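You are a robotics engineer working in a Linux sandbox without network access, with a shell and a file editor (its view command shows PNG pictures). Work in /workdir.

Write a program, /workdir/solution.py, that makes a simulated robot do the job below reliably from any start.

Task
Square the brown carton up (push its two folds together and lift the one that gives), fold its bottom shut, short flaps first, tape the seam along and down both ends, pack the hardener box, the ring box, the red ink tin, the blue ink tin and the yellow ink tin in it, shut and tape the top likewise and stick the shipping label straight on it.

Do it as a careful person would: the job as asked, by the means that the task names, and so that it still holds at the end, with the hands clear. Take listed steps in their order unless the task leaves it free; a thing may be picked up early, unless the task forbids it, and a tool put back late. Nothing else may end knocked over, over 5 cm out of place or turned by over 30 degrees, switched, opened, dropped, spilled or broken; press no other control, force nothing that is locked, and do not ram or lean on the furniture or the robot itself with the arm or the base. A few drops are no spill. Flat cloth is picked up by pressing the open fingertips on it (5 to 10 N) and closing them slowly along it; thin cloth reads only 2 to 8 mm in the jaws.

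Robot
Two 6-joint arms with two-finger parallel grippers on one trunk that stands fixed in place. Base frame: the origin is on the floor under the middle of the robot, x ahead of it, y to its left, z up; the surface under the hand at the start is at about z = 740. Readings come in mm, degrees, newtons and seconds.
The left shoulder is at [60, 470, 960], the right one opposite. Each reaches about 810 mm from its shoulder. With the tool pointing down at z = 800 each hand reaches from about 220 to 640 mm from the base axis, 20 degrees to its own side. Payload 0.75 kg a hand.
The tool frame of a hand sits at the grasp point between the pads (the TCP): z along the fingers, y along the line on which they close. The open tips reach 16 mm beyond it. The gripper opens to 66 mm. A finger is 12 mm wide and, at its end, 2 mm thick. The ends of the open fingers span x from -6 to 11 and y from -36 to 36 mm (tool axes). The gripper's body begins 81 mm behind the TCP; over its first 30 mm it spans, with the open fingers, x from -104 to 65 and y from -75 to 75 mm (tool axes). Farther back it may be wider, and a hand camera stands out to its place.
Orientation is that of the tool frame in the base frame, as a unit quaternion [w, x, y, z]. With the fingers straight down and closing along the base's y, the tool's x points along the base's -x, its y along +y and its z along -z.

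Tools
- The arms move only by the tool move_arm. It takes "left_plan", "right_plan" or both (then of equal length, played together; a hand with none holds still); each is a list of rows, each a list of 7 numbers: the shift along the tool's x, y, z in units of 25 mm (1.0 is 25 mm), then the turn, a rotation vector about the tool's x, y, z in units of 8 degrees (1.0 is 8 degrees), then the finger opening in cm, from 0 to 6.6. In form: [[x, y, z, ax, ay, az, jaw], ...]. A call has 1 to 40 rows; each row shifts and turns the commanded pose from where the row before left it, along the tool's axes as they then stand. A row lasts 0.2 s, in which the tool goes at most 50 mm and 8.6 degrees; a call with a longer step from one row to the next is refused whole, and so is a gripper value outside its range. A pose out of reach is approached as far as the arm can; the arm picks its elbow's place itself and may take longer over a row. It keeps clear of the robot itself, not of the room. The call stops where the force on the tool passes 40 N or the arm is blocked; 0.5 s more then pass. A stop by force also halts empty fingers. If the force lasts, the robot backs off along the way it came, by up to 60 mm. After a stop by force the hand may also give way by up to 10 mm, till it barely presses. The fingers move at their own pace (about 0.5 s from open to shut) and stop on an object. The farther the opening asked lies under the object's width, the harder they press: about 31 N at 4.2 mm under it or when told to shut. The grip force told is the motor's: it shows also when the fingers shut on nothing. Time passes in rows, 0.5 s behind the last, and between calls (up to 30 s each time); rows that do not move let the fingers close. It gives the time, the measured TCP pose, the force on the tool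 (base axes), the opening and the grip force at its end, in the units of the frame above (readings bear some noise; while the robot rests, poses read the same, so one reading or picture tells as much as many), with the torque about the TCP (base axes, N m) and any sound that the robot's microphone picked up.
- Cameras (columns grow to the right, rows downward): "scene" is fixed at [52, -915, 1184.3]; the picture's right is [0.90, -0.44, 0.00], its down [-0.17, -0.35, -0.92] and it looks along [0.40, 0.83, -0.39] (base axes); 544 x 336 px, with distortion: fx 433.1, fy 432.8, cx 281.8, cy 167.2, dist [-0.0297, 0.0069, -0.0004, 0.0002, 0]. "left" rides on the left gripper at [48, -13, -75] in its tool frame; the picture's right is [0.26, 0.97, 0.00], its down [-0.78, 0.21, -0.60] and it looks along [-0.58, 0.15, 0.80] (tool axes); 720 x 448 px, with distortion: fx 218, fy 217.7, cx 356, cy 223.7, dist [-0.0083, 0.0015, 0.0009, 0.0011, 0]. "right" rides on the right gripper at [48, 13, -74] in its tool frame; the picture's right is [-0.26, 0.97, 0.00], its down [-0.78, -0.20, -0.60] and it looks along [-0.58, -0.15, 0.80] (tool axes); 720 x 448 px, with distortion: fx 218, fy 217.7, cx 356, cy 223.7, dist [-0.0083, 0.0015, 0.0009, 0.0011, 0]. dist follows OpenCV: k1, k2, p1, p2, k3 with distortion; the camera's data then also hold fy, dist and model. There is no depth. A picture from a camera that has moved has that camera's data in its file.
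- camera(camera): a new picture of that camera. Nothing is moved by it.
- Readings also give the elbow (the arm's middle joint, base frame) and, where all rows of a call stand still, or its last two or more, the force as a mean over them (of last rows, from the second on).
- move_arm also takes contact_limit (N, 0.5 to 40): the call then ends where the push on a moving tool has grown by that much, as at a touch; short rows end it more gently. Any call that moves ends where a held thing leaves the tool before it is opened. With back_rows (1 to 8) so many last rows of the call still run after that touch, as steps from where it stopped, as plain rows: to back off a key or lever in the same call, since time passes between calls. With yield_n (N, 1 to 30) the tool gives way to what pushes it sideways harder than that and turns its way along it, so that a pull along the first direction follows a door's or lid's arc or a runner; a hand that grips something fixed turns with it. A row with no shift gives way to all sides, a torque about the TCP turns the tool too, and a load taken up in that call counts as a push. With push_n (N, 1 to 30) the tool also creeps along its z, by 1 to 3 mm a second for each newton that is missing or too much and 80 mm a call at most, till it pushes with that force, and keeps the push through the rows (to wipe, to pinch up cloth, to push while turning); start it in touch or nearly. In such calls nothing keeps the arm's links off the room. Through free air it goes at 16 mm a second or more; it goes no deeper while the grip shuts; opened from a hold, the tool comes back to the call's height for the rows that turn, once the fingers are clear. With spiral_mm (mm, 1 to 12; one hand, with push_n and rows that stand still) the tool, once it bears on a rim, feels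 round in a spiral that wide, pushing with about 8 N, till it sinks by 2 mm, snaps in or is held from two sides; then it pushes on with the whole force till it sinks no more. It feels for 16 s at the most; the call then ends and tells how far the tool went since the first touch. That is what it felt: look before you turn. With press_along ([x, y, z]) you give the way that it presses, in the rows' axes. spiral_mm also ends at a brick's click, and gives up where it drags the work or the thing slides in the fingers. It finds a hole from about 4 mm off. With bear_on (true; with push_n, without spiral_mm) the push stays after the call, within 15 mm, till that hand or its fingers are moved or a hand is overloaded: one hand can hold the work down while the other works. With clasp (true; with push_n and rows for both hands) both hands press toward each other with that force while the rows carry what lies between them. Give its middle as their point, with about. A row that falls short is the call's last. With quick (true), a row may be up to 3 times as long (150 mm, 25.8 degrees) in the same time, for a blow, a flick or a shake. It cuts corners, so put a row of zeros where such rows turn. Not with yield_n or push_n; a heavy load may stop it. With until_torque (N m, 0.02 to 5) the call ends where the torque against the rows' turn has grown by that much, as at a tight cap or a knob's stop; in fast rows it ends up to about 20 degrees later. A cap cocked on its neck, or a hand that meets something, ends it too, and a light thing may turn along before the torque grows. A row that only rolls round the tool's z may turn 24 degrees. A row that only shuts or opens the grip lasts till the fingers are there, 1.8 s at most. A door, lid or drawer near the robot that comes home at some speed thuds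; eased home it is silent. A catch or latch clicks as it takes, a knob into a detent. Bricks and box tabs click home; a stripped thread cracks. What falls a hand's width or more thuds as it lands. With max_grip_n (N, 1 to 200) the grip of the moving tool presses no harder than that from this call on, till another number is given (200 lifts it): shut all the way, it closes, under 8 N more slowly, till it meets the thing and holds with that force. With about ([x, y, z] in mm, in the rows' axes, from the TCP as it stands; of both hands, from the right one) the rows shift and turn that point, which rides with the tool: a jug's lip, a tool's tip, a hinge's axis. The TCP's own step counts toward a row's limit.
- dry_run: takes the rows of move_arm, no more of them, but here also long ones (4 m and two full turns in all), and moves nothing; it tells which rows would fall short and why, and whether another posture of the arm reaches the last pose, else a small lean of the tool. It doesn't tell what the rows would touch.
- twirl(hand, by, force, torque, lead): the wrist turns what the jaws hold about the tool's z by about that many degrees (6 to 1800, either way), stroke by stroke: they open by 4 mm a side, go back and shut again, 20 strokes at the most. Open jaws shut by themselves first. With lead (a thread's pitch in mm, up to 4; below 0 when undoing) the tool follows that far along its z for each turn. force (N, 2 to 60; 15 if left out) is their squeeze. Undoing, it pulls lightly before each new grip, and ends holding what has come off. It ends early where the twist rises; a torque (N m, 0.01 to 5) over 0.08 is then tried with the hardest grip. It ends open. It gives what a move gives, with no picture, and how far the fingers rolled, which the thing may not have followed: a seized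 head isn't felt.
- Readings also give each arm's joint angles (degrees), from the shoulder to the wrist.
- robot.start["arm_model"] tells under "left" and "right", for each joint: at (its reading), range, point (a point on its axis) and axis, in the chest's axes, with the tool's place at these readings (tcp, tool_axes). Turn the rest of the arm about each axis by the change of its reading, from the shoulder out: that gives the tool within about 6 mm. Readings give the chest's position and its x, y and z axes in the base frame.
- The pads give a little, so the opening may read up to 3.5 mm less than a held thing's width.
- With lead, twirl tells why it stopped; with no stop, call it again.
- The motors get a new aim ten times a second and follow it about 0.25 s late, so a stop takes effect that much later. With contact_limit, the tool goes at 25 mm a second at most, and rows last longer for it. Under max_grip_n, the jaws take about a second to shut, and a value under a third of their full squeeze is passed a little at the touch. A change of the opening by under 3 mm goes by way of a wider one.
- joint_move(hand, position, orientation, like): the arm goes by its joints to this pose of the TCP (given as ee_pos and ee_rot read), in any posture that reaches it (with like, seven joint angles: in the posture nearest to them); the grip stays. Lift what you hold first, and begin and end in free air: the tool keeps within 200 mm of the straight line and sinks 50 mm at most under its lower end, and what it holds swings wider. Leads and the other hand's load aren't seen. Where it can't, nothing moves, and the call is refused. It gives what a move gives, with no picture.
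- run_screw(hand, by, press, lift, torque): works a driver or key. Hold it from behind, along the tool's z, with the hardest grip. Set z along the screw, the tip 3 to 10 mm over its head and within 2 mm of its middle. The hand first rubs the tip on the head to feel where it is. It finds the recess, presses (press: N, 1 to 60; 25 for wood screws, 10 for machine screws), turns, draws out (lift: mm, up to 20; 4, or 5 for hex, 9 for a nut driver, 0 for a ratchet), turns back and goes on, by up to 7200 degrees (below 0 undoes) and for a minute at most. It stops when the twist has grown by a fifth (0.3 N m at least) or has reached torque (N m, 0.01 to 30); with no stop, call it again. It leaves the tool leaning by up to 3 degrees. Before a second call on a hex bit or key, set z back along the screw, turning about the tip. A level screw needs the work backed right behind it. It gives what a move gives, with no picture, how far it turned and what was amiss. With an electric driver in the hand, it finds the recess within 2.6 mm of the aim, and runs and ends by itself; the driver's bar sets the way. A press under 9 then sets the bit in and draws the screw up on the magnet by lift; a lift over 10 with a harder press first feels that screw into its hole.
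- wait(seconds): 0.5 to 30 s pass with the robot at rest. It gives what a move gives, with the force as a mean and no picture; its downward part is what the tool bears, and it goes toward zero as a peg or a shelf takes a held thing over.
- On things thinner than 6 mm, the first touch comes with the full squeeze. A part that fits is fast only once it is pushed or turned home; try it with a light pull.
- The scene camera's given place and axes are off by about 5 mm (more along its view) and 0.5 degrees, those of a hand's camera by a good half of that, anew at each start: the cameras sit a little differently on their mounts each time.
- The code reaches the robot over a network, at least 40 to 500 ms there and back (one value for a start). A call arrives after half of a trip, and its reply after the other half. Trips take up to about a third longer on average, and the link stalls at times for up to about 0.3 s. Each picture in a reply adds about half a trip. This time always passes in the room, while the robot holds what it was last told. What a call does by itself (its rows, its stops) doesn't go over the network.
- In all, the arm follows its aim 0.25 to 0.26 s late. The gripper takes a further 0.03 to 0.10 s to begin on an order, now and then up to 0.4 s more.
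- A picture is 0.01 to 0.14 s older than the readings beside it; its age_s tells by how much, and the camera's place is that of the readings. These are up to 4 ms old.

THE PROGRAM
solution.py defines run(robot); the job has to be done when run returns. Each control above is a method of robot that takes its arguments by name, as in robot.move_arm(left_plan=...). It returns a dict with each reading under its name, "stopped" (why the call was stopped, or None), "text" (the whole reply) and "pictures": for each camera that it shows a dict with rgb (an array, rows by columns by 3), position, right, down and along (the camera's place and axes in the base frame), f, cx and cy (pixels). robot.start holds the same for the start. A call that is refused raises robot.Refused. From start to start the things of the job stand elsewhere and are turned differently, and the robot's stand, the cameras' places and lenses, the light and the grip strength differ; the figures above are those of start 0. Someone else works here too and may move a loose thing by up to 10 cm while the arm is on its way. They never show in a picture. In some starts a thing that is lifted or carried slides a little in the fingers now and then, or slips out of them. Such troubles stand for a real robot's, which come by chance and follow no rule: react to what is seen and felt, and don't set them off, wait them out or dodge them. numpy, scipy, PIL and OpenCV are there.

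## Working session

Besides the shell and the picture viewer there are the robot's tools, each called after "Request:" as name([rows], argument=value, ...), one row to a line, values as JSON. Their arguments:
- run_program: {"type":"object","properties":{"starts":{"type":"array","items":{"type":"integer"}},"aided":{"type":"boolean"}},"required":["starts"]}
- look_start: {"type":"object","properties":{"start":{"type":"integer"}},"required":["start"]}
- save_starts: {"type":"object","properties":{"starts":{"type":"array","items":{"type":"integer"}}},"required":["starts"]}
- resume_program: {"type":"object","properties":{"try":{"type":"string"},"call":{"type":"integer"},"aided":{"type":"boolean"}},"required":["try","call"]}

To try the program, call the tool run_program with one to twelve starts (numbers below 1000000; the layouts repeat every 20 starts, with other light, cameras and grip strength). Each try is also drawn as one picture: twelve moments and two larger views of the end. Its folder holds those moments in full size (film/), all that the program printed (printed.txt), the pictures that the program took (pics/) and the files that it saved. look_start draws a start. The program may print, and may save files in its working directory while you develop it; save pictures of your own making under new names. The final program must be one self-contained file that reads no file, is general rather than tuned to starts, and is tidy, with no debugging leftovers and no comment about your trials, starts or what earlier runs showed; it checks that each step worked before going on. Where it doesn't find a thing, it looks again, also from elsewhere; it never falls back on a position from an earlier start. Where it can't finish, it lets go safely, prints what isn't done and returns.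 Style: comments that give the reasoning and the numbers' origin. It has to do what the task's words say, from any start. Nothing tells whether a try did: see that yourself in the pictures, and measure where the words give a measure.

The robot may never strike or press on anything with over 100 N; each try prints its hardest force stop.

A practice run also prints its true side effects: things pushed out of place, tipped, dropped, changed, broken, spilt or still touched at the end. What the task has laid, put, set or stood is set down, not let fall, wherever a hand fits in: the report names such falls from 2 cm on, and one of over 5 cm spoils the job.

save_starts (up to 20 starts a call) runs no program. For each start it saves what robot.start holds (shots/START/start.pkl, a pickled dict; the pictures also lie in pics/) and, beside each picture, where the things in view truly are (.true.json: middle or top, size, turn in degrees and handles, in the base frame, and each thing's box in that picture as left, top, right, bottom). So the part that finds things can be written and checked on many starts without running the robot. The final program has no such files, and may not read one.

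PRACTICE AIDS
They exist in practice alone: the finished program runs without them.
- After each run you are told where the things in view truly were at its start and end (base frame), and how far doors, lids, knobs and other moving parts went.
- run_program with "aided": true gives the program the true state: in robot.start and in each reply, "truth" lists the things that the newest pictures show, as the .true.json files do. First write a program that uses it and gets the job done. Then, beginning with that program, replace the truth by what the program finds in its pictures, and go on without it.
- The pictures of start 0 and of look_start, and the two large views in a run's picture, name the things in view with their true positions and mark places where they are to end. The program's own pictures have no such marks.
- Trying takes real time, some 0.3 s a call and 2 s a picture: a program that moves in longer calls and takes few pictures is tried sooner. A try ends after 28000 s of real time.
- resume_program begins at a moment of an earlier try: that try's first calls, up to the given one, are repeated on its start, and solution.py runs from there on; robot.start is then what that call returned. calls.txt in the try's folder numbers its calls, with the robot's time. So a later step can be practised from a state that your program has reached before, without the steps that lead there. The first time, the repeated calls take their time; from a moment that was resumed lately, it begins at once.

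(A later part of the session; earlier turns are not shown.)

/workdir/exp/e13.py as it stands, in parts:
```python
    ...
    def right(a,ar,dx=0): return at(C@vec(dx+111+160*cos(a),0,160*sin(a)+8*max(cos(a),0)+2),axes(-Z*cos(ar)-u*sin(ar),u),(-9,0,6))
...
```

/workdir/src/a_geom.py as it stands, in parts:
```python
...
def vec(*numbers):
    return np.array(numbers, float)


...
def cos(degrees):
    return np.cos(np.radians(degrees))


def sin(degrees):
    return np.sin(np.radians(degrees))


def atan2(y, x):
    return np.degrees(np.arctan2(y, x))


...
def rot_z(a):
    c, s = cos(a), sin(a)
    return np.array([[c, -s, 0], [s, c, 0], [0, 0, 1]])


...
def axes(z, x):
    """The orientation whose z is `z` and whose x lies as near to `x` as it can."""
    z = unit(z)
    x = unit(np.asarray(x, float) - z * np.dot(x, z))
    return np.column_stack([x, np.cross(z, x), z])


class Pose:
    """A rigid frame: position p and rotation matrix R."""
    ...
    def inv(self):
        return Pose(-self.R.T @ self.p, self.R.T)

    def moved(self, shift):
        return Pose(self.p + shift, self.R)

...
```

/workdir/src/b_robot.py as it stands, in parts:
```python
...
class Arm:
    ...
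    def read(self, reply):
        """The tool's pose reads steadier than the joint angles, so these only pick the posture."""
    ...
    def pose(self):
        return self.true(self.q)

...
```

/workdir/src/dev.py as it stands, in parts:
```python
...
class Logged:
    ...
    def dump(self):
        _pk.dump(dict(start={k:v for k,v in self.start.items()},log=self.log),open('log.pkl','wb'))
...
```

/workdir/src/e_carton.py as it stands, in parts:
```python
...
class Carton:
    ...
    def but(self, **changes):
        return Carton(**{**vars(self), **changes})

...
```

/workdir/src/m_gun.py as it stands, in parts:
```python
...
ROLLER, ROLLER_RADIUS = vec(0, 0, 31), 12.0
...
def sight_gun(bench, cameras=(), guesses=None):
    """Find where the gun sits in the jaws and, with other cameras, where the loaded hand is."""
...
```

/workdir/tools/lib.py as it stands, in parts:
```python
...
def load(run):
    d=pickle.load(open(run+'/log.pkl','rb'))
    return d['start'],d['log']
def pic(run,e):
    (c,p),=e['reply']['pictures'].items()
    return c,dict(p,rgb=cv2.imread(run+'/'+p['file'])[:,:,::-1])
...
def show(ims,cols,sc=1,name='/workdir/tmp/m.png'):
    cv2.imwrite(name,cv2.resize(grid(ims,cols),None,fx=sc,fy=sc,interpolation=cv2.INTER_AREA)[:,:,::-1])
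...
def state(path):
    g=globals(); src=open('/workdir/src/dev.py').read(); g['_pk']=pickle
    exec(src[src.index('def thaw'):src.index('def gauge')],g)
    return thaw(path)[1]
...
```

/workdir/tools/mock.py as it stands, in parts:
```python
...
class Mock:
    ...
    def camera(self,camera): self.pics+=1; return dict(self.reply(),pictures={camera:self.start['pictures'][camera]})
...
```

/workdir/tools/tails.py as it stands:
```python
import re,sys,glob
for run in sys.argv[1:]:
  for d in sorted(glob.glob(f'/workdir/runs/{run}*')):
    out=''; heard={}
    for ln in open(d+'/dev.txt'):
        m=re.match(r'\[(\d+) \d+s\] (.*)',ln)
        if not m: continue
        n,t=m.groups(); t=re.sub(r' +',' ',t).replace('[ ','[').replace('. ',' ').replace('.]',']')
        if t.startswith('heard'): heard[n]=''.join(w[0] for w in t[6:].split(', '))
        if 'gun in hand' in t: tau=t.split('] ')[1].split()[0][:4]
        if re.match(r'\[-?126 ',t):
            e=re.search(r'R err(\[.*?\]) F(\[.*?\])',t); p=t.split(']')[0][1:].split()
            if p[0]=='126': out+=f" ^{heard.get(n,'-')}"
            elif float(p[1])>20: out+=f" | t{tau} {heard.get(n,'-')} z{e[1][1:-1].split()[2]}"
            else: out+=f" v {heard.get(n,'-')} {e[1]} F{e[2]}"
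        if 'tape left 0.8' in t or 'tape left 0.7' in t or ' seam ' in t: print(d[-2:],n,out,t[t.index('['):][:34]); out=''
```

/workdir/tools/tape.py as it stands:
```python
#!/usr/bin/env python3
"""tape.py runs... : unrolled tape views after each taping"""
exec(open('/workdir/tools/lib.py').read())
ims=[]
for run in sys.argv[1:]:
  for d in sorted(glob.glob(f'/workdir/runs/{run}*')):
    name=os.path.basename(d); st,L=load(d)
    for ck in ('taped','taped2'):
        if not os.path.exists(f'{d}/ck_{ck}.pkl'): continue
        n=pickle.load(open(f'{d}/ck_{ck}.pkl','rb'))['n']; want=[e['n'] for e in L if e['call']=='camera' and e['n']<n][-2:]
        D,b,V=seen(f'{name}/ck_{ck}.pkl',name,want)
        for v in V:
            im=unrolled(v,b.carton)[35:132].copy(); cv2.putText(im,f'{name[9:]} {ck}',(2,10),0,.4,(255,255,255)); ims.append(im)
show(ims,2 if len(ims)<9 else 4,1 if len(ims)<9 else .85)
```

```bash
cd /workdir && python3 tools/tails.py 082 2>&1 | tail -30; python3 tools/tape.py 082 2>&1 | tail -3; cat src/m_tape.py
```

```text
35 255  ^r ^rr | t55.6 r z-1 v r [-3.2 1.3 1.9] F[-6 4 -1] [54 33 47 42 42 46 51 52 44 43]
35 547  ^r ^rr | t52.1 r z-0.6 v rsr [-2.9 2 2.1] F[-6 2 -1] [45 43 45 34 22 15 13 14 12 18]
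36 316  ^- ^r ^- ^r | t55.5 r z-0.2 v r [0.3 -0.1 1.2] F[-6 3 -1] [56 56 53 49 46 48 41 30 34 40]
37 277  ^r ^rr | t50.3 r z3.2 v rr [0.2 0.1 3.5] F[-6 3 -1] [57 56 54 51 55 52 50 54 52 50]
37 562  ^rsr ^srr | t54.8 r z0.7 v rsr [3.4 -1.3 1 ] F[-4 2 -2] [63 63 57 58 55 56 47 45 50 47]
38 291  ^r ^rr | t45.1 r z-2.1 v r [3.5 -0.7 -1.8] F[-6 3 -2] [61 54 52 49 46 48 47 49 44 43]
38 625  ^rsrsr ^rr | t49.6 r z-4.6 v rsr [1.5 -1.9 -1.9] F[-4 2 -2] [36 34 21 14 12 11 14 17 16 17]
39 268  ^r ^rr | t52.3 r z-2.7 v rr [-2.6 0.9 -0.2] F[-6 4 -1] [74 60 59 50 50 50 51 51 56 55]
39 547  ^rsr ^srrr | t53.5 r z-2.5 v rrsr [-1.2 -1.1 -1.1] F[-6 4 -2] [57 49 38 42 26 19 12 14 17 17]
51 311  ^r ^rr | t45.3 - z3.5 v - [3.3 -0 4.6] F[-4 1 -2] | t45.3 - z1.4 v - [4 -0 5.5] F[-6 4 -1] | t45.3 - z3.1 v - [3.8 -1 5.5] F[-8 5 -1] [2 1 3 3 4 1 2 3 3 3]
51 398  ^r ^rr | t46.6 - z7.2 v - [1.2 1.7 6.7] F[-4 3 -2] | t46.6 - z5.4 v - [5.3 1.1 6.4] F[-5 3 0] | t46.6 r z2.4 v r [5.8 -0.6 4.1] F[-6 4 -2] [6 4 5 46 44 42 42 42 48 46]
51 707  ^rsr ^srr | t49.6 r z-1.8 v rsr [0.7 0.8 0.6] F[-5 4 -1] [48 46 38 43 46 37 47 44 38 36]
52 298  ^- ^r ^- ^rr | t51.1 r z-1.1 v rr [1.7 0.7 -0.6] F[-6 4 -3] [67 64 59 38 49 39 25 35 49 52]
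52 651  ^rsr ^srr | t57.2 r z-1.7 v rrsr [1.4 0.1 0.6] F[-6 4 -2] [48 41 31 44 32 33 34 23 37 47]
53 297  ^r ^rr | t54.7 r z-1.7 v rr [4 -1 -2.1] F[-5 3 -2] [62 41 63 52 53 55 56 58 56 56]
53 607  ^r ^rr | t54.3 r z-3.4 v rrsr [1.1 -0.3 -1.7] F[-6 4 -2] [47 36 39 18 12 16 18 14 14 15]


# ----------------------------------------------------------------------------------------------
# Taping. The right hand runs the gun up the +x end wall, along the seam and down the other end.
# ----------------------------------------------------------------------------------------------

FIRST_TAIL, LAST_TAIL = 54.0, 64.0          # how far under the top the roller starts and ends
# The handle's elevation at the first end, on top and at the other end, where the blade would meet
# the wall from 46 degrees on.
STEEP, UPRIGHT, TRAILING = 87.0, 78.0, 34.0
PRIED = 1.1     # degrees that the gun turns in the jaws for each newton that it pushes on a wall
SIDE_X, TOP_Z = HALF_LENGTH + ROLLER_RADIUS, HALF_HEIGHT + ROLLER_RADIUS


def gun_at(carton, x, z, elevation):
    """The gun with its roller's middle over the seam, its handle raised on the leading side."""
    return carton.pose @ touching(vec(x, 0, z), axes(-Y, X * cos(elevation) - Z * sin(elevation)), ROLLER)


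def hand_at(carton, grip, x, z, elevation, push=0):
    push = push + np.zeros(3)
    return Press(gun_at(carton, x, z, elevation) @ grip.turned(rot_z(PRIED * push[0])), carton.pose.R @ push)


def across_seam(carton, height):
    """The open fingers, one on each long flap, near the end that is taped last."""
    return carton.pose @ touching(vec(-70, 0, HALF_HEIGHT + height), attitude(33, 180, 180), TOE)


def beside_seam(carton, height):
    return carton.pose @ touching(vec(-20, 60, HALF_HEIGHT + height), attitude(33, 90, 270), HEEL)


def taping_room(bench, carton, grip):
    rig, blocks, low = bench.rig, bench.blocks(bench.carton, bench.gun), HALF_HEIGHT - LAST_TAIL
    stroke = [(SIDE_X + 35, low, STEEP), (SIDE_X, HALF_HEIGHT - 12, STEEP - 4, -6 * X), (SIDE_X + 5, TOP_Z + 15, STEEP - 4),
              (0, TOP_Z, UPRIGHT), (-100, TOP_Z, 70), (-SIDE_X - 8, TOP_Z, TRAILING), (-SIDE_X, low, TRAILING, 6 * X),
              (-SIDE_X - 25, low, 80)]
    room, q = ease(rig.right, [hand_at(carton, grip, *spot) for spot in stroke], blocks, 22, gun_balls(grip))
    return min(room, ease(rig.left, [across_seam(carton, 70), across_seam(carton, 0), beside_seam(carton, 30)], blocks)[0]), q


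def taping_place(bench, carton):
    """Once its bottom is shut, the carton is also to be labelled there."""
    options = []
    for place in product(range(325, 410, 15), range(-120, -55, 15), (-22, -28, -34, -40)):
        carton = carton.at(*place)
        room = min(footing(bench, carton), pinch_plan(bench, [carton])[0] + 5,
                   *(taping_room(bench, carton, grip)[0] for grip in GUN_SWUNG[::2]))
        options.append((room - np.linalg.norm(place - vec(365, -85, -26)) / 15, vec(*place)))
    if carton.lower[0]:
        options = [(min(room, label_plan(bench, carton.but(upper=[90] * 4).at(*place))[0]) + room / 20, place)
                   for room, place in options if room > -5]
    return best(options, "tape the carton", -5)[0]


def hold_down(rig, pose, heights):
    """The left hand comes down on pose(height), harder and harder."""
    rig.work(left=[Press(pose(height), -push * Z) for height, push in heights])


def roll(bench, *spots, step=6):
    """Take the roller through spots: x, z, elevation and push, in the carton's frame. Gives what
    was heard on the way."""
    rig, carton = bench.rig, bench.carton.but(pose=bench.carton.pose.moved(-bench.gun_shift))
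    rig.heard = ""
    stopped = rig.move(right=[hand_at(carton, bench.gun_grip, *spot) for spot in spots], step=step, turn=min(step / 2, 3))
    tell(str(np.round(spots[-1][:3])))
    if not holds_gun(rig.right):
        raise Slipped(bench.gun)
    if stopped:
        raise Trouble(f"the tape gun was stopped ({stopped})")
    return rig.heard


def along_wall(bench, end, *spots):
    """Roll between two depths under the top, at their elevations. Gives whether two stretches of
    tape were heard in a row; till then it is tried again, harder and farther down."""
    heard = ""
    for push, deeper in ((6, 1), (7.5, 1.15), (9, 1.25)):
        start, finish = ((HALF_HEIGHT - deeper * depth, elevation) for depth, elevation in spots)
        roll(bench, (end * (SIDE_X + 7), *start))
        bench.rig.settle(bench.rig.right)
        heard += roll(bench, (end * SIDE_X, *start, -end * push * X), step=3)
        heard += roll(bench, (end * SIDE_X, *finish, -end * push * X), step=3)
        roll(bench, (end * (SIDE_X + 2), *finish), step=3)
        if re.search(r"rip\W*rip", heard):
            return True
    return False


def tape_seam(bench):
    """The tape sticks only where the roller presses it with over 3 N, and is then heard ripping
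    off the roll. The roller would catch on the flaps' cut ends, so it goes round both edges in the
    air, which draws the tape tight over them. Notes whether tape was heard on both end walls."""
    rig, carton, left, right = bench.rig, bench.carton, bench.rig.left, bench.rig.right
    low, inner = HALF_HEIGHT - LAST_TAIL, HALF_LENGTH - 12
    left.jaw = OPEN
    q = taping_room(bench, carton, bench.gun_grip)[1]
    travel(rig, bench.blocks(bench.gun), left=across_seam(carton, 85), right=q - right.error(q))
    if not bench.carton_stayed():
        return
    rig.move(left=across_seam(carton, 68), step=9)
    rig.settle(left, within=1, tries=3)
    hold_down(rig, lambda height: across_seam(carton, height), ((50, 0), (35, 2), (18, 7), (0, 15)))
    sight_gun(bench, ("scene", "left"))
    first = along_wall(bench, 1, (FIRST_TAIL, STEEP), (13, STEEP - 4))
    roll(bench, (SIDE_X + 2, TOP_Z + 10, STEEP - 4), (inner, TOP_Z + 10, UPRIGHT))
    sight_gun(bench, ("scene", "left"))
    roll(bench, (inner, TOP_Z + 6, UPRIGHT))
    rig.settle(right)
    roll(bench, (inner, TOP_Z, UPRIGHT, -10 * Z), (15, TOP_Z, UPRIGHT, -10 * Z))
    # The roller and the tape now keep the flaps shut, while the left hand makes way.
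    rig.move(left=[across_seam(carton, 0), across_seam(carton, 25), beside_seam(carton, 25)], step=15)
    hold_down(rig, lambda height: beside_seam(carton, height), ((10, 0), (0, 15)))
    sight_gun(bench)
    roll(bench, (-inner - 6, TOP_Z, 66, -10 * Z))
    roll(bench, (-inner - 6, TOP_Z + 6, 66), (-SIDE_X - 8, TOP_Z + 2, TRAILING))
    sight_gun(bench, ("scene",))
    last = along_wall(bench, -1, (20, TRAILING), (LAST_TAIL, TRAILING))
    # Tipped up and drawn away, the gun parts the tape.
    roll(bench, (-SIDE_X - 30, low, 65), (-SIDE_X - 70, HALF_HEIGHT, 80), (-SIDE_X - 60, TOP_Z + 55, 80), step=10)
    rig.move(left=[beside_seam(carton, 0), beside_seam(carton, 60)], step=15)
    bench.carton, bench.tails_heard = carton.but(upper=[90] * 4), first and last
    # It leaves over the clear table; by the joints alone it would swing high and wide.
    weight = right.goal @ right.load_point
    rig.move(right=right.goal.moved(0.6 * (bench.gun_home @ GUN_WEIGHT - weight) * (1, 1, 0)), step=22)


def tape_share(carton, view, face, stretch):
    """On how much of a stretch along a face's x the view shows tape: some colour differs from
    the card's to both sides by 12 %. None if the view does not show the face."""
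    along, across = np.meshgrid(np.arange(*stretch, 4.0), np.arange(-40, 41, 4.0))
    points = carton.pose @ face @ np.stack([along, across, 0 * along], -1)
    pixels, off = view.project(points), np.abs(across[:, 0])
    facing = unit(view.pose.p - points.mean((0, 1))) @ (carton.pose @ face).R[:, 2]
    if facing < 0.3 or (view.inside(pixels) * sample(view.free, pixels)).mean() < 0.9:
        return None
    colours = np.log(sample(np.float32(view.rgb), pixels) + 2)
    contrast = np.abs(np.median(colours[off < 13], axis=0) - np.median(colours[off > 31], axis=0)).max(1)
    note("tape", (view.camera, facing, contrast[::1 + len(contrast) // 14] * 100))
    return np.mean(contrast > 0.12)


def tape_shown(bench):
    """Whether the long flaps stay shut with tape along their seam, and whether no end wall is seen
    without tape on its upper 45 mm. The seam is judged in the best view, since tape may glare."""
    rig, views = bench.rig, bench.views_round(bench.carton.pose.p)
    carton, ends, others = bench.sight_standing((1, 1, 15, 15), views), {}, None
    seam = max(tape_share(carton, view, Pose(HALF_HEIGHT * Z), (-100, 101)) or 0 for view in views)
    if min(carton.upper[2:]) < 70 or seam < 0.85:
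        return False, False
    for side, k in END_OF.items():
        # Only between the fingers can a camera look so nearly level with the tool pointing down.
        arm, wall = rig.arms[side], carton.wall(k)
        ends[side] = bench.viewpoint(arm, wall @ (25 * Z), wall.yaw, 55, 230, others, unit(-15 * Z - arm.eye.p))
        others = balls_of(arm, ends[side])
    travel(rig, bench.blocks(), **ends)
    tails = [tape_share(carton, rig.look(side), Pose(R=rot_z(180 * k)) @ Pose((HALF_LENGTH, 0, HALF_HEIGHT), rot_y(90)), (9, 46))
             for side, k in END_OF.items()]
    return True, all(share is None or share > 0.65 for share in tails)
```

View /workdir/tmp/m.png

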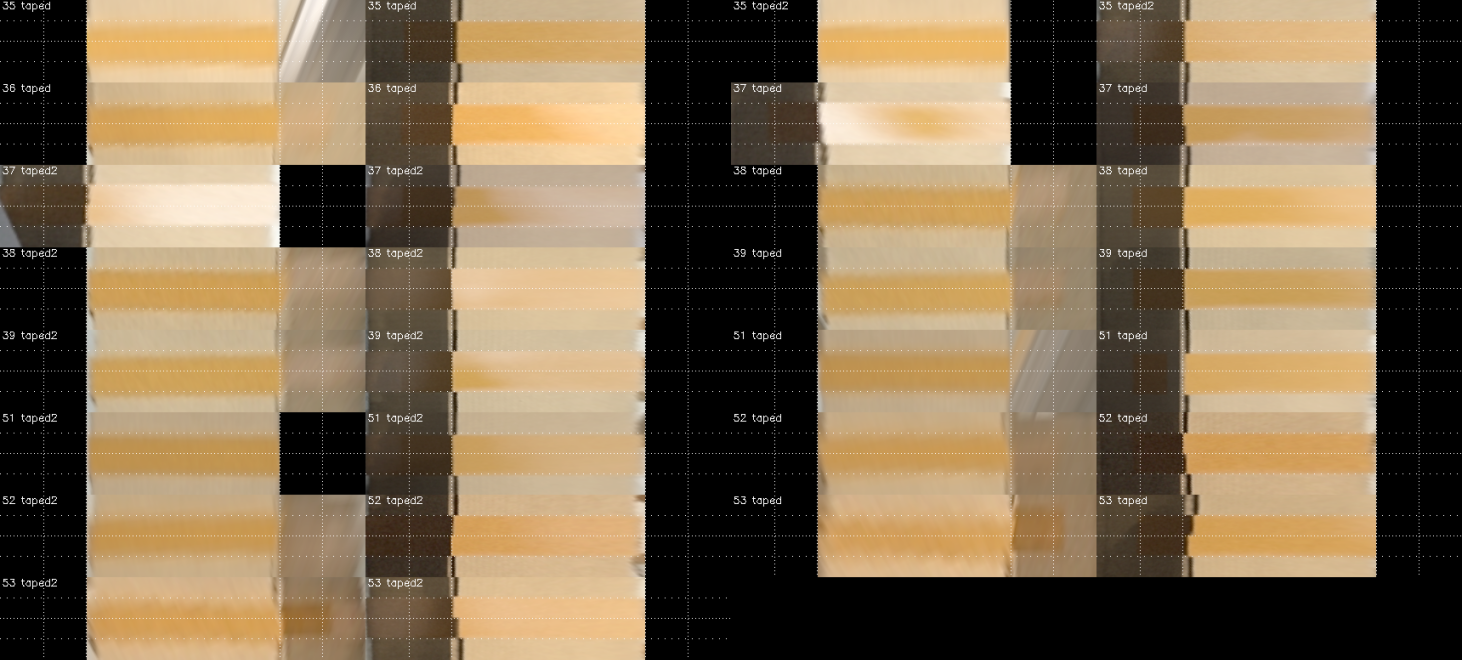

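```bash
cd /workdir && cat src/m_gun.py
```

```text
# ----------------------------------------------------------------------------------------------
# Handling the tape gun, with the right hand
# ----------------------------------------------------------------------------------------------

ROLLER, ROLLER_RADIUS = vec(0, 0, 31), 12.0
GUN_WEIGHT = vec(-120, 45, 29)              # where its 4 N act
TAIL = vec(-240, 34, 29)                    # held here, it swings freely between the fingers
# The tool in the gun's frame, taken as flat as the table allows. Lifted, the gun then swings in
# the jaws by up to 20 degrees, at which its handle bears on the hand.
GUN_TAKEN = Pose((-203, 33.5, 22), axes(X * sin(38) - Z * cos(38), X))
GUN_SWUNG = [GUN_TAKEN.turned(rot_y(-swing), GUN_TAKEN @ (12 * Z)) for swing in (2, 11, 20)]
GUN_BALLS = np.array([(0, 0, 15, 14), (0, 0, 43, 14), (-35, 15, 19, 25), (-105.5, 59, 29, 60)]
                     + [(x, 34, 29, 20) for x in (-185, -215, -245, -278)], float)


def gun_balls(grip):
    return np.column_stack([grip.inv() @ GUN_BALLS[:, :3], GUN_BALLS[:, 3]])


def holds_gun(arm):
    return 15 < arm.width < 38      # its handle measures 22 by 34


def sight_gun(bench, cameras=(), guesses=None):
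    """Find where the gun sits in the jaws and, with other cameras, where the loaded hand is."""
    rig, arm, options = bench.rig, bench.rig.right, []
    if not holds_gun(arm):
        raise Slipped(bench.gun)
    own, others = rig.look("right"), [rig.look(camera) for camera in cameras]
    own.free[:] = 1
    for guess in guesses or [bench.gun_grip]:
        def in_hand(numbers):
            return Pose(numbers[:3], from_rotvec(numbers[3:6])) @ guess.inv()

        def parts(numbers):
            read = own.tool @ in_hand(numbers)
            true = read.moved(numbers[6:])
            return [([own], "red", [read @ HUB, read @ HANDLE_FRONT]), (others[:1], "red", [true @ HUB, true @ HANDLE]),
                    (others[1:], "red", [true @ HANDLE]), (others[1:], "tape", [true @ ROLL])]

        numbers, agreement = fit(parts, np.r_[np.zeros(6), bench.gun_shift], [8, 2, 8, 3, 6, 3, 5, 5, 5],
                                 bench.carton.but(upper=[90] * 4).blocks, reaches=(14, 9, 5, 3))
        options.append((agreement, in_hand(numbers).inv(), numbers[6:]))
    agreement, grip, shift = roomiest(options)
    note("gun in hand", (agreement, grip.p, atan2(grip.R[0, 2], -grip.R[2, 2]), grip.inv() @ ROLLER, shift))
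    if agreement < 0.5 and not guesses:
        return sight_gun(bench, cameras, GUN_SWUNG)
    bench.gun_grip, bench.gun_shift, arm.held = grip, shift, gun_balls(grip)
    arm.touch_point, arm.load_point = grip.inv() @ ROLLER, grip.inv() @ GUN_WEIGHT


def gun_grasp(bench, pose):
    """The room to take the gun where it lies, and the tool there: steeper near the robot's stand.
    It must lie on its plate with its head pointing away from the robot."""
    arm, options, above = bench.rig.right, [], (pose @ GUN_TAKEN).moved(90 * Z)
    for steeper in range(0, 40, 6):
        grasp = pose @ GUN_TAKEN.turned(rot_y(steeper), GUN_TAKEN @ (6 * Z))
        room = ease(arm, [above, above.toward(grasp, 0.5), grasp], bench.blocks(bench.gun), 50, near=inverse("right", above))[0]
        options.append((min(room, 12) - steeper / 10, grasp))
    room, grasp = roomiest(options)
    lies_well = pose.R[2, 2] > 0.99 and pose.p[2] < TABLE + 10 and cos(pose.yaw - homeward(arm, grasp.p)) < -0.25
    return room if lies_well else -np.inf, grasp


def on_tail(gun, lean, hold):
    """The jaws on the handle's tail, closing along a line that is turned by `hold` round it from the
    gun's y. The tool comes from above and leans away from the head."""
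    across = gun.R @ rot_x(hold) @ Y
    down = unit(across[2] * across - Z)
    along = rot(across, lean * np.sign(np.cross(across, down) @ gun.R[:, 0])) @ down
    return touching(gun @ TAIL, axes(along, np.cross(across, along)), PAD)


def laying_gun(gun, hold):
    """The tool as the hanging gun is swung head first toward its place and goes down round its roller.
    Held by the handle's edges it lands on its roll's rim, and is then rolled over till it tips."""
    on_edge = hold % 180
    way = [on_tail(gun, lean, hold - on_edge).moved(ahead * gun.R[:, 0] + up * Z) for lean, ahead, up in
           ((0, 130, 290), (25, 160, 280), (50, 190, 270), (50, 190, 230), (45, 120, 200), (35, 60, 150), (22, 20, 85), (12, 2, 15))]
    return way + [on_tail(gun, 10, hold - part * on_edge).moved(on_edge / 15 * Z) for part in (0.85, 0.7, 0.55, 0.4)]


def laying_plan(bench, hold):
    """The room to lay the hanging gun down where it can be taken, that place and the first joint angles."""
    blocks, options = bench.blocks(bench.gun), []
    for place in product((300, 350, 400), (-600, -520, -440, -360), range(-45, 46, 15)):
        pose = on_table(*place) @ Pose(TAIL * (-1, -1, 0))
        way = laying_gun(pose, hold)
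        room, q = ease(bench.rig.right, [*way, way[-1].ahead(-80)], blocks, 30)
        if room > 0:
            swept = block(pose, (-292, 70), (-30, 115), (0, 60))
            room = min(room, gap_of_blocks([swept], blocks), gun_grasp(bench, pose)[0] + 8)
        options.append((room - abs(place[2]) / 30, pose, q))
    return roomiest(options)


def lay_gun_down(bench):
    rig, arm = bench.rig, bench.rig.right
    pose, q = best([laying_plan(bench, bench.gun_hangs)], "lay the tape gun down", -3)
    travel(rig, bench.blocks(bench.gun), right=q - arm.error(q))
    way = laying_gun(pose, bench.gun_hangs)
    rig.move(right=way[:-4], step=10)
    bench.gun.pose, bench.gun_hangs, arm.load, arm.held = pose, 0, 0.0, None
    rig.move(right=way[-4:], step=6, turn=3)
    rig.grip(arm, OPEN)
    rig.move(right=way[-1].ahead(-80), step=12)
    bench.find(bench.gun)


def nudge_gun(bench):
    """With shut fingers, draw a gun that cannot be gripped where it lies toward the free middle of
    the hand's reach: by pressing on its roll, else by pushing the side of its handle."""
    rig, arm, gun, options = bench.rig, bench.rig.right, bench.gun, []
    wheel, across = gun.pose @ ROLL.mean(0), heading(gun.pose.yaw + 90)
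    inward = unit((vec(430, -440, 0) - wheel) * (1, 1, 0))
    across *= np.sign(across @ inward)
    strokes = [(wheel + 27 * Z, 90 * inward, 12), (gun.pose @ TAIL - 30 * across, 110 * across, 0)]
    for start, shift, push in strokes[int(abs(gun.pose.R[2, 2]) < 0.9):]:
        for lean, swerve, spin in product((-10, 10, 30) if push else (10, 30, 50), (0, -40, 40), range(0, 360, 45)):
            R = attitude(lean, homeward(arm, start) + swerve, spin)
            first, last = touching(start, R), touching(start + shift, R)
            way = [first.moved(60 * Z), first.moved(8 * Z), Press(first, -push * Z), Press(last, -push * Z), last.moved(60 * Z)]
            room, q = ease(arm, way, bench.blocks(gun), 0, touched=gun.blocks)
            options.append((min(room, 8 + push - lean / 20 - abs(swerve) / 40), way, q))
    way, q = best(options, "get at the tape gun", -2)
    rig.grip(arm, 0, max_grip_n=15)
    travel(rig, bench.blocks(), right=q - arm.error(q))
    if bench.stayed(gun, [rig.look("right"), rig.look("scene")], within=20):
        rig.move(right=way, step=6)
        bench.find(gun)


def hang_plan(bench):
    """The room to lift the gun by its tail, the tool's lean and hold, the lift and the first joint angles."""
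    gun, options = bench.gun, []
    home = (SHOULDER["right"] - gun.pose @ TAIL) * (1, 1, 0)
    lift = (TABLE + 320 - (gun.pose @ TAIL)[2]) * Z + (np.linalg.norm(home) - 350) / 1.5 * unit(home)
    for hold in (90, 180, 270, 360):
        if abs((gun.pose.R @ rot_x(hold))[2, 1]) < 0.75:
            laying_room = laying_plan(bench, hold)[0]
            for lean, askew in product(range(-20, 41, 10), (0, -12, 12)):
                grasp = on_tail(gun.pose, lean, hold + askew)
                way = [grasp.ahead(-90), *(grasp.moved(part * lift) for part in (0, 0.3, 0.65, 1))]
                room, q = ease(bench.rig.right, way, bench.blocks(gun), touched=gun.blocks)
                options.append((min(room, laying_room, 15 - abs(lean) / 10 - abs(askew) / 4), lean, hold, askew, lift, q))
    return roomiest(options)


def hang_gun(bench):
    """Lift a gun that cannot be taken as it lies by its tail, so that it hangs head down."""
    rig, arm, gun, plan = bench.rig, bench.rig.right, bench.gun, hang_plan(bench)
    if plan[0] < 2:
        return nudge_gun(bench)
    lean, hold, askew, lift, q = best([plan], "pick the tape gun up")
    arm.jaw = OPEN
    travel(rig, bench.blocks(), right=q - arm.error(q))
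    if not bench.stayed(gun, [rig.look("right"), rig.look("scene")], within=20):
        return
    grasp = on_tail(gun.pose, lean, hold + askew)
    if close_on_gun(rig, [grasp.ahead(-35), grasp], 16):       # at half the grip it hangs within 20 degrees of plumb
        bench.gun_hangs, arm.load, arm.load_point = hold, 4.0, PAD
        rig.move(right=grasp.moved(lift), step=10)
        arm.held = np.array([(0, 0, 140, 70), (0, 0, 220, 40)], float)
        if not holds_gun(arm):
            raise Slipped(gun)


def close_on_gun(rig, approach, force):
    """Go in and grip. If the hand does not get there or finds no handle, it goes back, open."""
    arm, start = rig.right, rig.right.goal
    for goal in approach:
        if rig.move(right=goal, step=10) or np.linalg.norm(arm.pose.p - goal.p) > 14:
            break
        rig.settle(arm)
    if np.linalg.norm(arm.pose.p - approach[-1].p) < 7:
        rig.grip(arm, 0, max_grip_n=force)
    if not holds_gun(arm):
        rig.grip(arm, OPEN)
        rig.move(right=start)
    return holds_gun(arm)


def grasp_gun(bench):
    rig, arm, gun = bench.rig, bench.rig.right, bench.gun
    arm.jaw = 50
    travel(rig, bench.blocks(), right=(gun.pose @ GUN_TAKEN).moved(90 * Z))
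    if not bench.stayed(gun, [rig.look("right"), rig.look("scene")]):
        return
    if not bench.gun_fallen and np.linalg.norm(gun.pose @ GUN_WEIGHT - bench.gun_home @ GUN_WEIGHT) > 35:
        bench.gun_home = gun.pose           # someone has put it there
    grasp, flat = gun_grasp(bench, gun.pose)[1], gun.pose @ GUN_TAKEN
    if close_on_gun(rig, [grasp.moved(35 * Z), grasp], 200):
        bench.gun_grip, arm.load, arm.load_point = GUN_SWUNG[1], 4.0, GUN_TAKEN.inv() @ GUN_WEIGHT
        rig.move(right=flat.moved(80 * Z), step=10, turn=3)
        rig.move(right=flat.moved(120 * Z))
        sight_gun(bench, guesses=GUN_SWUNG)


def gun_slid(bench):
    """How far the jaws are from where they should hold the handle, in the gun's frame."""
    return bench.gun_grip @ (12 * Z) - GUN_TAKEN @ (12 * Z)


def take_gun(bench):
    """From however it lies. If it has slid in the jaws by a third of its handle's height, it is taken anew."""
    for _ in range(16):
        if bench.gun_hangs:
            lay_gun_down(bench)
        elif not bench.rig.right.load:
            (grasp_gun if gun_grasp(bench, bench.gun.pose)[0] > 0 else hang_gun)(bench)
        elif gun_slid(bench)[2] > 10:
            put_gun_back(bench)
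        else:
            return
    raise Trouble("the tape gun could not be picked up")


def put_gun_back(bench):
    """Its head meets the table first, and it swings back in the jaws as the hand goes on down."""
    rig, arm, gun = bench.rig, bench.rig.right, bench.gun
    gun.pose = bench.gun_home
    travel(rig, bench.blocks(gun), right=(gun.pose @ GUN_TAKEN).moved((115 + max(gun_slid(bench)[2], 0)) * Z))
    rig.settle(arm)
    sight_gun(bench)
    grasp, flat = (pose.moved(gun.pose.R @ gun_slid(bench)) for pose in (gun_grasp(bench, gun.pose)[1], gun.pose @ GUN_TAKEN))
    rig.move(right=flat.moved(60 * Z), step=8)
    if not holds_gun(arm):
        raise Slipped(gun)
    arm.load, arm.held, arm.touch_point = 0.0, None, TIP * Z
    rig.move(right=[grasp.moved(10 * Z), Press(grasp, -3 * Z)], step=8, turn=3)
    tell("gun down")
    rig.grip(arm, 50)
    rig.move(right=[arm.pose.moved(35 * Z), flat.moved(90 * Z)], step=15)
    bench.gun_fallen = not bench.stayed(gun, [rig.look("right"), rig.look("scene")], within=25)


def find_fallen_gun(bench):
    rig, arm = bench.rig, bench.rig.right
    bench.gun.pose = on_table(*(arm.pose @ arm.load_point)[:2], 0) @ Pose(GUN_WEIGHT * (-1, -1, 0))
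    arm.load, arm.held, arm.touch_point, bench.gun_hangs, bench.gun_fallen = 0.0, None, TIP * Z, 0, True
    rig.grip(arm, OPEN)
    bench.find(bench.gun)
    for neighbour in (bench.leaflet, bench.feeder):
        if gap_of_blocks(bench.gun.blocks, neighbour.blocks) < 5:
            bench.find(neighbour)
```

```bash
cd /workdir && cat > solution.py <<'EOF'
import pickle
def run(robot):
    out={}
    for c in ('scene','left','right'):
        r=robot.camera(camera=c); out[c]=r
    pickle.dump(out,open('snap.pkl','wb'))
EOF
cp solution.py exp/snap_only.py; cat tools/lib.py | head -80
```

```text
import pickle,sys,glob,json,os
for _f in sorted(glob.glob('/workdir/src/[a-y]_*.py')): exec(compile(open(_f).read(),_f,'exec'))
np.set_printoptions(precision=1,suppress=True,linewidth=200)
def load(run):
    d=pickle.load(open(run+'/log.pkl','rb'))
    return d['start'],d['log']
def pic(run,e):
    (c,p),=e['reply']['pictures'].items()
    return c,dict(p,rgb=cv2.imread(run+'/'+p['file'])[:,:,::-1])
def aims(st,L):
    """yield (entry, {side:(q,q_aim)}) for the move calls of a whole (not resumed) run"""
    A={s:forward(s,np.delete(st[s+'_joint angles'],2)) for s in SIDES}
    for e in L:
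        if e['call']!='move_arm': continue
        r=e['reply'];o={}
        for s in SIDES:
            q=np.delete(r[s+'_joint angles'],2)
            for row in e['kw'].get(s+'_plan',[]): A[s]=A[s]@Pose(vec(*row[:3])*25,from_rotvec(vec(*row[3:6])*8))
            if r['stopped']: A[s]=forward(s,q)
            o[s]=(q,inverse(s,A[s],q))
        yield e,o
def survey_dir(s): return f'/workdir/runs/{40+s//10:03d}_start{s}'
def all_truth(st,L):
    T={}
    for r in [st]+[e['reply'] for e in L]:
        for t in r.get('truth',[]): T[(t['name'],tuple(t['centre'])) if t['name']=='ink tin' else t['name']]=t
    return T
class _Still:
    def __init__(self,st): self.start=st
def views_of(run,rig=None,want=None):
    st,L=load(run); rig=rig or Rig(_Still(st)); out=[]
    for a in rig.arms.values(): a.read(st)
    for e in L:
        if e['call']=='camera':
            if want is None or e['n'] in want:
                c,p=pic(run,e); v=View(rig,c,p); v.n=e['n']; v.truth=e['reply'].get('truth'); out.append(v)
        elif 'left_joint angles' in e['reply']:
            for a in rig.arms.values(): a.read(e['reply']); a.jaw=a.width
    return rig,out,all_truth(st,L)
def grid(ims,cols):
    h=max(i.shape[0] for i in ims); w=max(i.shape[1] for i in ims); M=np.zeros((h*-(-len(ims)//cols),w*cols,3),np.uint8)
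    for k,i in enumerate(ims): M[k//cols*h:k//cols*h+i.shape[0],k%cols*w:k%cols*w+i.shape[1]]=i if i.ndim==3 else i[...,None]
    return M
def show(ims,cols,sc=1,name='/workdir/tmp/m.png'):
    cv2.imwrite(name,cv2.resize(grid(ims,cols),None,fx=sc,fy=sc,interpolation=cv2.INTER_AREA)[:,:,::-1])
def calibrated(s):
    rig,V,T=views_of(survey_dir(s)); d=pickle.load(open(f'/workdir/tmp/cal{s}.pkl','rb')); rig.white=d['white']
    for k,a in rig.arms.items(): a.offsets,a.sag,b=d['cal'][k]; a.base=Pose(*b)
    for k,m in d['mounts'].items(): rig.mounts[k]=Pose(*m)
    for v in V: v.place()
    return rig,V,T,d['flat']
def drawn(v,parts,blocks=(),reach=4,crop=None,z=2):
    im=cv2.resize(v.rgb,None,fx=z,fy=z,interpolation=cv2.INTER_CUBIC); allp=[]
    for paint,solids in parts:
        o=Outline(v,solids,paint,reach,blocks); at=v.project(o.points(np.vstack(solids)))
        for a,e,op,f in zip(at,o.edge,o.open,o.found):
            if op: cv2.circle(im,tuple(np.int32(np.round((a+.5)*z-.5))),1,(0,255,0) if f and np.linalg.norm(a-e)<2 else (255,0,255),-1); allp.append(a)
    if crop:
        c=np.mean(allp,0) if allp else vec(360,224); x=int(np.clip(c[0]-crop/2,0,v.width-crop)*z); y=int(np.clip(c[1]-crop/2,0,v.height-crop)*z)
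        im=im[y:y+int(crop*z),x:x+int(crop*z)]
    return im
def state(path):
    g=globals(); src=open('/workdir/src/dev.py').read(); g['_pk']=pickle
    exec(src[src.index('def thaw'):src.index('def gauge')],g)
    return thaw(path)[1]
def seen(ck,run,want):
    D=state(ck); rig,V,T=views_of('/workdir/runs/'+run,D['rig'],want); return D,D['bench'],V
def unrolled(v,c):
    s,y=np.meshgrid(np.arange(-215,215.),np.arange(83,-84.,-1)); over=np.maximum(np.abs(s)-HALF_LENGTH,0)
    P=c.pose@np.stack([np.clip(s,-HALF_LENGTH,HALF_LENGTH),y,HALF_HEIGHT-over],-1); N=np.where(over[...,None]>0,np.sign(s)[...,None]*X,Z)@c.pose.R.T
    im=sample(v.rgb,v.project(P))*(((v.pose.p-P)*N).sum(-1)>0)[...,None]; im=np.uint8(255*(im/255)**0.7)
    im[83,::4]=im[59,::8]=im[107,::8]=255
    for k in (-164,-114,114,164): im[::4,215+k]=255
    return im
```

Request:
resume_program(try="082_start51", call=281, aided=true)

```text
start 51: the program ran to its end; ended at 525 s after 3 calls; force stops 0; side effects: sp carton back bottom is still touched; sp gun is still touched; picture: runs/084_start51/film.png
truly, at the start (base frame, mm): brown carton middle [390.0, -197.0, 742.0], turned -100.0 degrees; hardener box middle [402.0, 226.0, 756.0], turned -50.0 degrees; brown carton inside top [347.0, -190.0, 823.0], turned -100.0 degrees; ring box middle [452.0, -10.0, 752.0], turned 116.0 degrees; ink tin middle [309.0, 8.0, 760.0], turned 4.0 degrees; ink tin middle [329.0, 106.0, 760.0], turned 0.0 degrees; ink tin middle [557.0, 173.0, 760.0], turned 135.0 degrees; shipping label middle [591.0, 19.0, 815.0], turned -95.0 degrees; brown carton left wall middle [396.0, -167.0, 748.0], turned to 2.0 degrees (shut 90.0, open 0.0); brown carton left bottom flap middle [309.0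, -153.0, 748.0], turned to 0.0 degrees (shut 90.0, open 0.0); brown carton front bottom flap middle [300.0, -182.0, 742.0], turned to 0.0 degrees (shut 90.0, open 0.0); brown carton back wall middle [363.0, -355.0, 751.0], turned to 178.0 degrees (shut 90.0, open 0.0); brown carton back bottom flap middle [273.0, -339.0, 751.0], turned to 0.0 degrees (shut 90.0, open 0.0); brown carton left top flap middle [482.0, -182.0, 748.0], turned to 0.0 degrees (shut 90.0, open 0.0); brown carton front top flap middle [480.0, -213.0, 742.0], turned to 0.0 degrees (shut 90.0, open 0.0); brown carton right wall middle [358.0, -385.0, 745.0], turned to 2.0 degrees (shut 90.0, open 0.0)
truly, at the end (base frame, mm): brown carton middle [325.0, -147.0, 871.0], turned -29.0 degrees; hardener box middle [402.0, 226.0, 756.0], turned -50.0 degrees; brown carton inside top [364.0, -76.0, 916.0], turned -29.0 degrees; ring box middle [430.0, 371.0, 752.0], turned 116.0 degrees; ink tin middle [486.0, 266.0, 760.0], turned 6.0 degrees; ink tin middle [305.0, 325.0, 760.0], turned 0.0 degrees; ink tin middle [549.0, 355.0, 760.0], turned 135.0 degrees; shipping label middle [591.0, 19.0, 815.0], turned -95.0 degrees; brown carton back bottom flap middle [385.0, -40.0, 922.0], turned to 90.6 degrees (shut 90.0, open 0.0); brown carton back wall middle [405.0, -4.0, 871.0], turned to 90.5 degrees (shut 90.0, open 0.0); brown carton left bottom flap middle [302.0, -42.0, 913.0], turned to 97.3 degrees (shut 90.0, open 0.0); red tape gun middle [181.0, 40.0, 986.0], turned -27.0 degrees; brown carton front bottom flap middle [344.0, -112.0, 922.0], turned to 90.6 degrees (shut 90.0, open 0.0); brown carton right bottom flap middle [427.0, -110.0, 914.0], turned to 96.2 degrees (shut 90.0,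 open 0.0); brown carton left wall middle [267.0, -22.0, 871.0], turned to 89.5 degrees (shut 90.0, open 0.0); brown carton right wall middle [463.0, -130.0, 871.0], turned to 89.5 degrees (shut 90.0, open 0.0)
truly, parts that move: brown carton left wall turns from 90 (shut) to 0 (open) degrees: 2 at the start, 2 to 113.9 on the way, 89.5 at the end; brown carton left bottom flap turns from 90 (shut) to 0 (open) degrees: 0 at the start, 0 to 165.8 on the way, 97.3 at the end; brown carton front bottom flap turns from 90 (shut) to 0 (open) degrees: 0 at the start, -1.4 to 90.7 on the way, 90.6 at the end; brown carton back wall turns from 90 (shut) to 0 (open) degrees: 178 at the start, 45 to 178 on the way, 90.5 at the end; brown carton back bottom flap turns from 90 (shut) to 0 (open) degrees: 0 at the start, -1.5 to 90.7 on the way, 90.6 at the end; brown carton left top flap turns from 90 (shut) to 0 (open) degrees: 0 at the start, 0 to 0 on the way, 0 at the end; brown carton front top flap turns from 90 (shut) to 0 (open) degrees: 0 at the start, -0.6 to 1.6 on the way, 1.4 at the end; brown carton right wall turns from 90 (shut) to 0 (open) degrees: 2 at the start, 2 to 135 on the way, 89.5 at the end
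```

```bash
cd /workdir && cat > tmp/a.py <<'EOF'
exec(open('tools/lib.py').read())
d=pickle.load(open('runs/084_start51/snap.pkl','rb'))
ims=[d[c]['pictures'][c]['rgb'] for c in ('scene','left','right')]
ims[0]=cv2.resize(ims[0][40:200,60:320],None,fx=2.77,fy=2.8,interpolation=cv2.INTER_CUBIC)
ims.append(cv2.imread('runs/082_start51/c275_right.png')[:,:,::-1])
show(ims,2)
D=state('082_start51/ck_long.pkl'); b=D['bench']; rig=D['rig']; C=b.carton.pose
print('carton',C.p,C.yaw)
r=d['right']; rig.right.read(r)
print('tool in carton',C.inv()@rig.right.pose.p)
for t in d['scene']['truth']:
    if 'gun' in t['name']: print(t)
for p,tt in (((-211,32.2,23.2),45.3),((-211.5,34.2,15.1),53.8)):
    g=Pose(p,axes(X*sin(tt)-Z*cos(tt),X)); P=rig.right.pose@g.inv()
    print('centre',P@vec(-141.5,47,29),'yaw',P.yaw,'roller',C.inv()@(P@ROLLER),'R',(C.inv()@P).R.round(2).tolist())
EOF
python3 tmp/a.py
```

```text
carton [367.3 -68.  870.5] -29.46907329011927Traceback (most recent call last):
  File "/workdir/tmp/a.py", line 9, in <module>
    r=d['right']; rig.right.read(r)
                  ~~~~~~~~~~~~~~^^^
  File "/workdir/src/b_robot.py", line 71, in read
    tool = Pose(reply[s + "_ee_pos"], Rotation.from_quat(np.roll(reply[s + "_ee_rot"], -1)).as_matrix())
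                ~~~~~^^^^^^^^^^^^^^^
KeyError: 'right_ee_pos'
```

View /workdir/tmp/m.png

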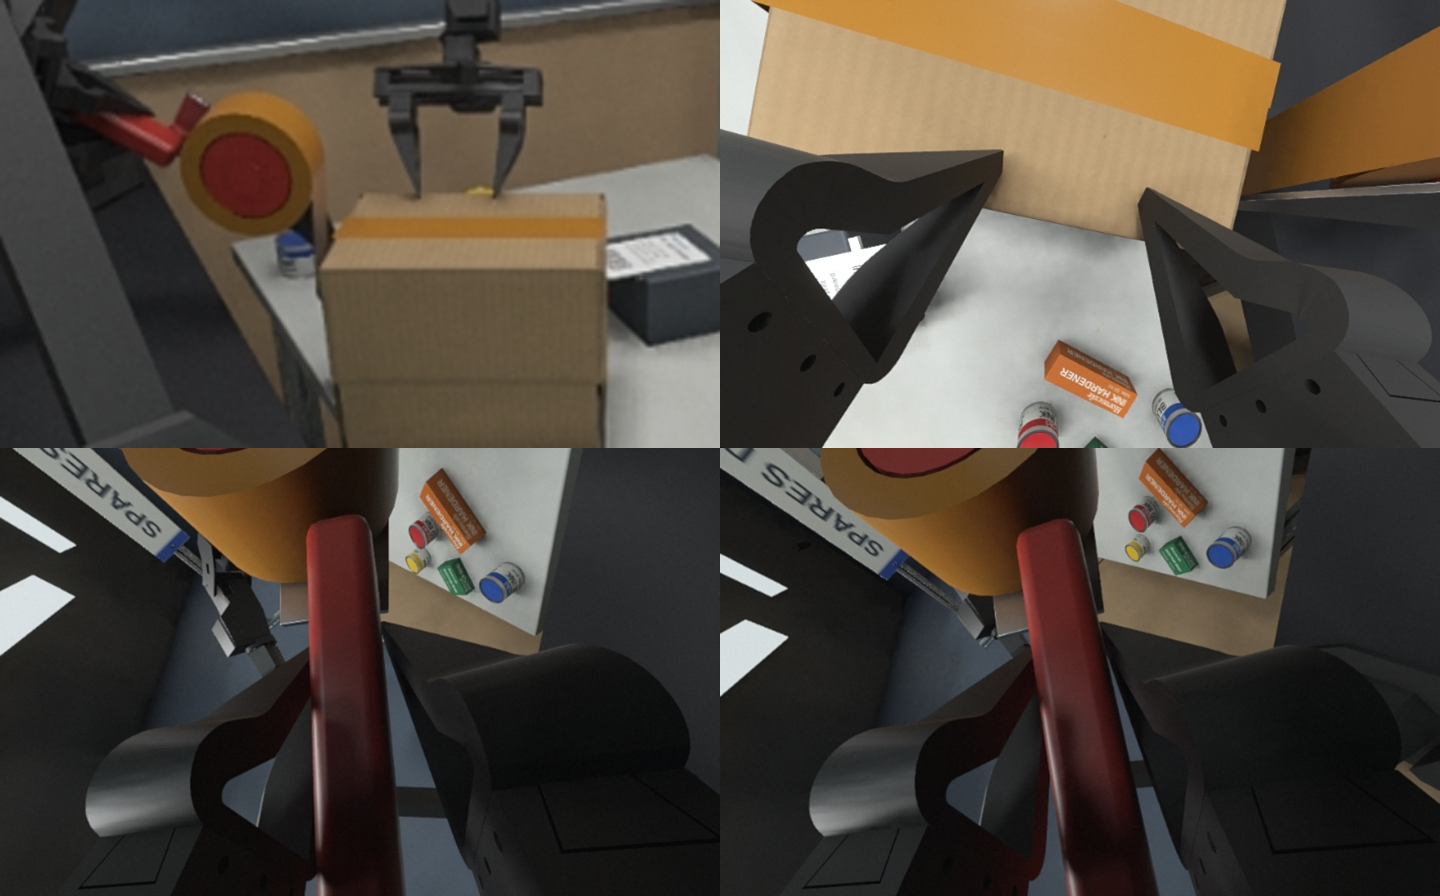

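```bash
cd /workdir && cat > tmp/a.py <<'EOF'
exec(open('tools/lib.py').read())
d=pickle.load(open('runs/084_start51/snap.pkl','rb'))
D=state('082_start51/ck_long.pkl'); b=D['bench']; rig=D['rig']; C=b.carton.pose
C=Pose(C.p+vec(0.3,-2.9,0),rot_z(C.yaw+0.6)); b.carton=b.carton.but(pose=C,upper=[90]*4)
print('carton',C.p,C.yaw)
st,L=load('runs/082_start51')
for t in d['scene']['truth']:
    if 'gun' in t['name']: print(t)
class R:
    def camera(self,camera): return d[camera]
class R2:
    def camera(self,camera):
        e=[e for e in L if e['n'] in (275,276) and camera in e['reply']['pictures']][0]
        return {'pictures':dict([pic('runs/082_start51',e)])}
def note(w,v): print(w,v)
for n,rob in ((274,R2()),(281,R())):
  r=[e for e in L if e['n']==n][0]['reply']
  for a in rig.arms.values(): a.read(r); a.jaw=a.width
  rig.robot=rob
  for cams in (('scene',),('scene','left'))[:1+(n==281)]:
   for p,tt in (((-207.7,34.5,19.7),48.2),((-211.5,34.2,15.1),53.8)):
    b.gun_grip=Pose(p,axes(X*sin(tt)-Z*cos(tt),X)); b.gun_shift=vec(1.4,-4.8,1.3)
    sight_gun(b,cams)
    P=(rig.right.pose@b.gun_grip.inv()).moved(b.gun_shift); Q=C.inv()@P
    print(n,'  centre',P@vec(-141.5,47,29),'yaw %.1f'%P.yaw,'roller',Q@ROLLER,'axis',Q.R[:,2].round(2).tolist(),'elev %.0f'%atan2(-Q.R[2,0],Q.R[0,0]))
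EOF
python3 tmp/a.py
```

```text
carton [367.6 -70.9 870.5] -28.869073290119267
{'name': 'red tape gun', 'centre': [181.0, 40.0, 987.0], 'size': [307.0, 125.0, 58.0], 'yaw': -27.0, 'tilt': 94, 'foot_top_z': [849.0, 1124.0], 'handles': [[103.0, 80.0, 1023.0]]}
gun in hand (np.float64(0.6973684210526315), array([-210.8,   32.3,   22.9]), np.float64(45.86064668636002), array([153.5,  34. , 144.3]), array([-1. , -4.5,  3.7]))
274   centre [ 172.    44.2 1053.4] yaw -32.1 roller [-137.1   -2.4   64. ] axis [-0.04, -1.0, 0.03] elev 35
gun in hand (np.float64(0.7019867549668874), array([-210.9,   32.3,   22.8]), np.float64(45.937153757002754), array([153.3,  34. , 144.6]), array([-1.1, -4.5,  3.7]))
274   centre [ 172.    44.2 1053.4] yaw -32.0 roller [-137.1   -2.1   64.1] axis [-0.04, -1.0, 0.03] elev 35
gun in hand (np.float64(0.5958904109589042), array([-207. ,   33.4,   16.6]), np.float64(49.30424879227382), array([142.8,  53.3, 144.7]), array([ 0.3, -5. ,  2.4]))
281   centre [180.6  38.8 983.2] yaw -24.9 roller [-121.5   13.8   -1.7] axis [0.03, -1.0, -0.06] elev 32
gun in hand (np.float64(0.5657894736842105), array([-207.1,   33. ,   15.7]), np.float64(51.81704937898782), array([136.4,  49.8, 152. ]), array([-1.7, -4.6,  2.3]))
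281   centre [180.   40.1 984. ] yaw -22.0 roller [-120.9   22.7    1.3] axis [0.05, -0.99, -0.12] elev 31
gun in hand (np.float64(0.5168539325842697), array([-208.1,   32.6,   17.6]), np.float64(49.44080389595886), array([141.9,  52.3, 147.3]), array([-0.5, -5.9,  2.4]))
281   centre [181.3  38.  983.4] yaw -24.6 roller [-120.2   15.2   -1.2] axis [0.02, -1.0, -0.08] elev 32
gun in hand (np.float64(0.4972677595628415), array([-207.1,   33. ,   16.1]), np.float64(50.89707845805997), array([138.7,  50.2, 149.7]), array([-1. , -7.7,  2.2]))
gun in hand (np.float64(0.5224719101123596), array([-210.1,   31.9,   20.2]), np.float64(47.48239982092732), array([146.5,  54.5, 144.4]), array([-1.1, -4. ,  2.2]))
281   centre [182.4  39.8 982.2] yaw -26.9 roller [-121.7   11.3   -4.1] axis [0.01, -1.0, -0.05] elev 33
```

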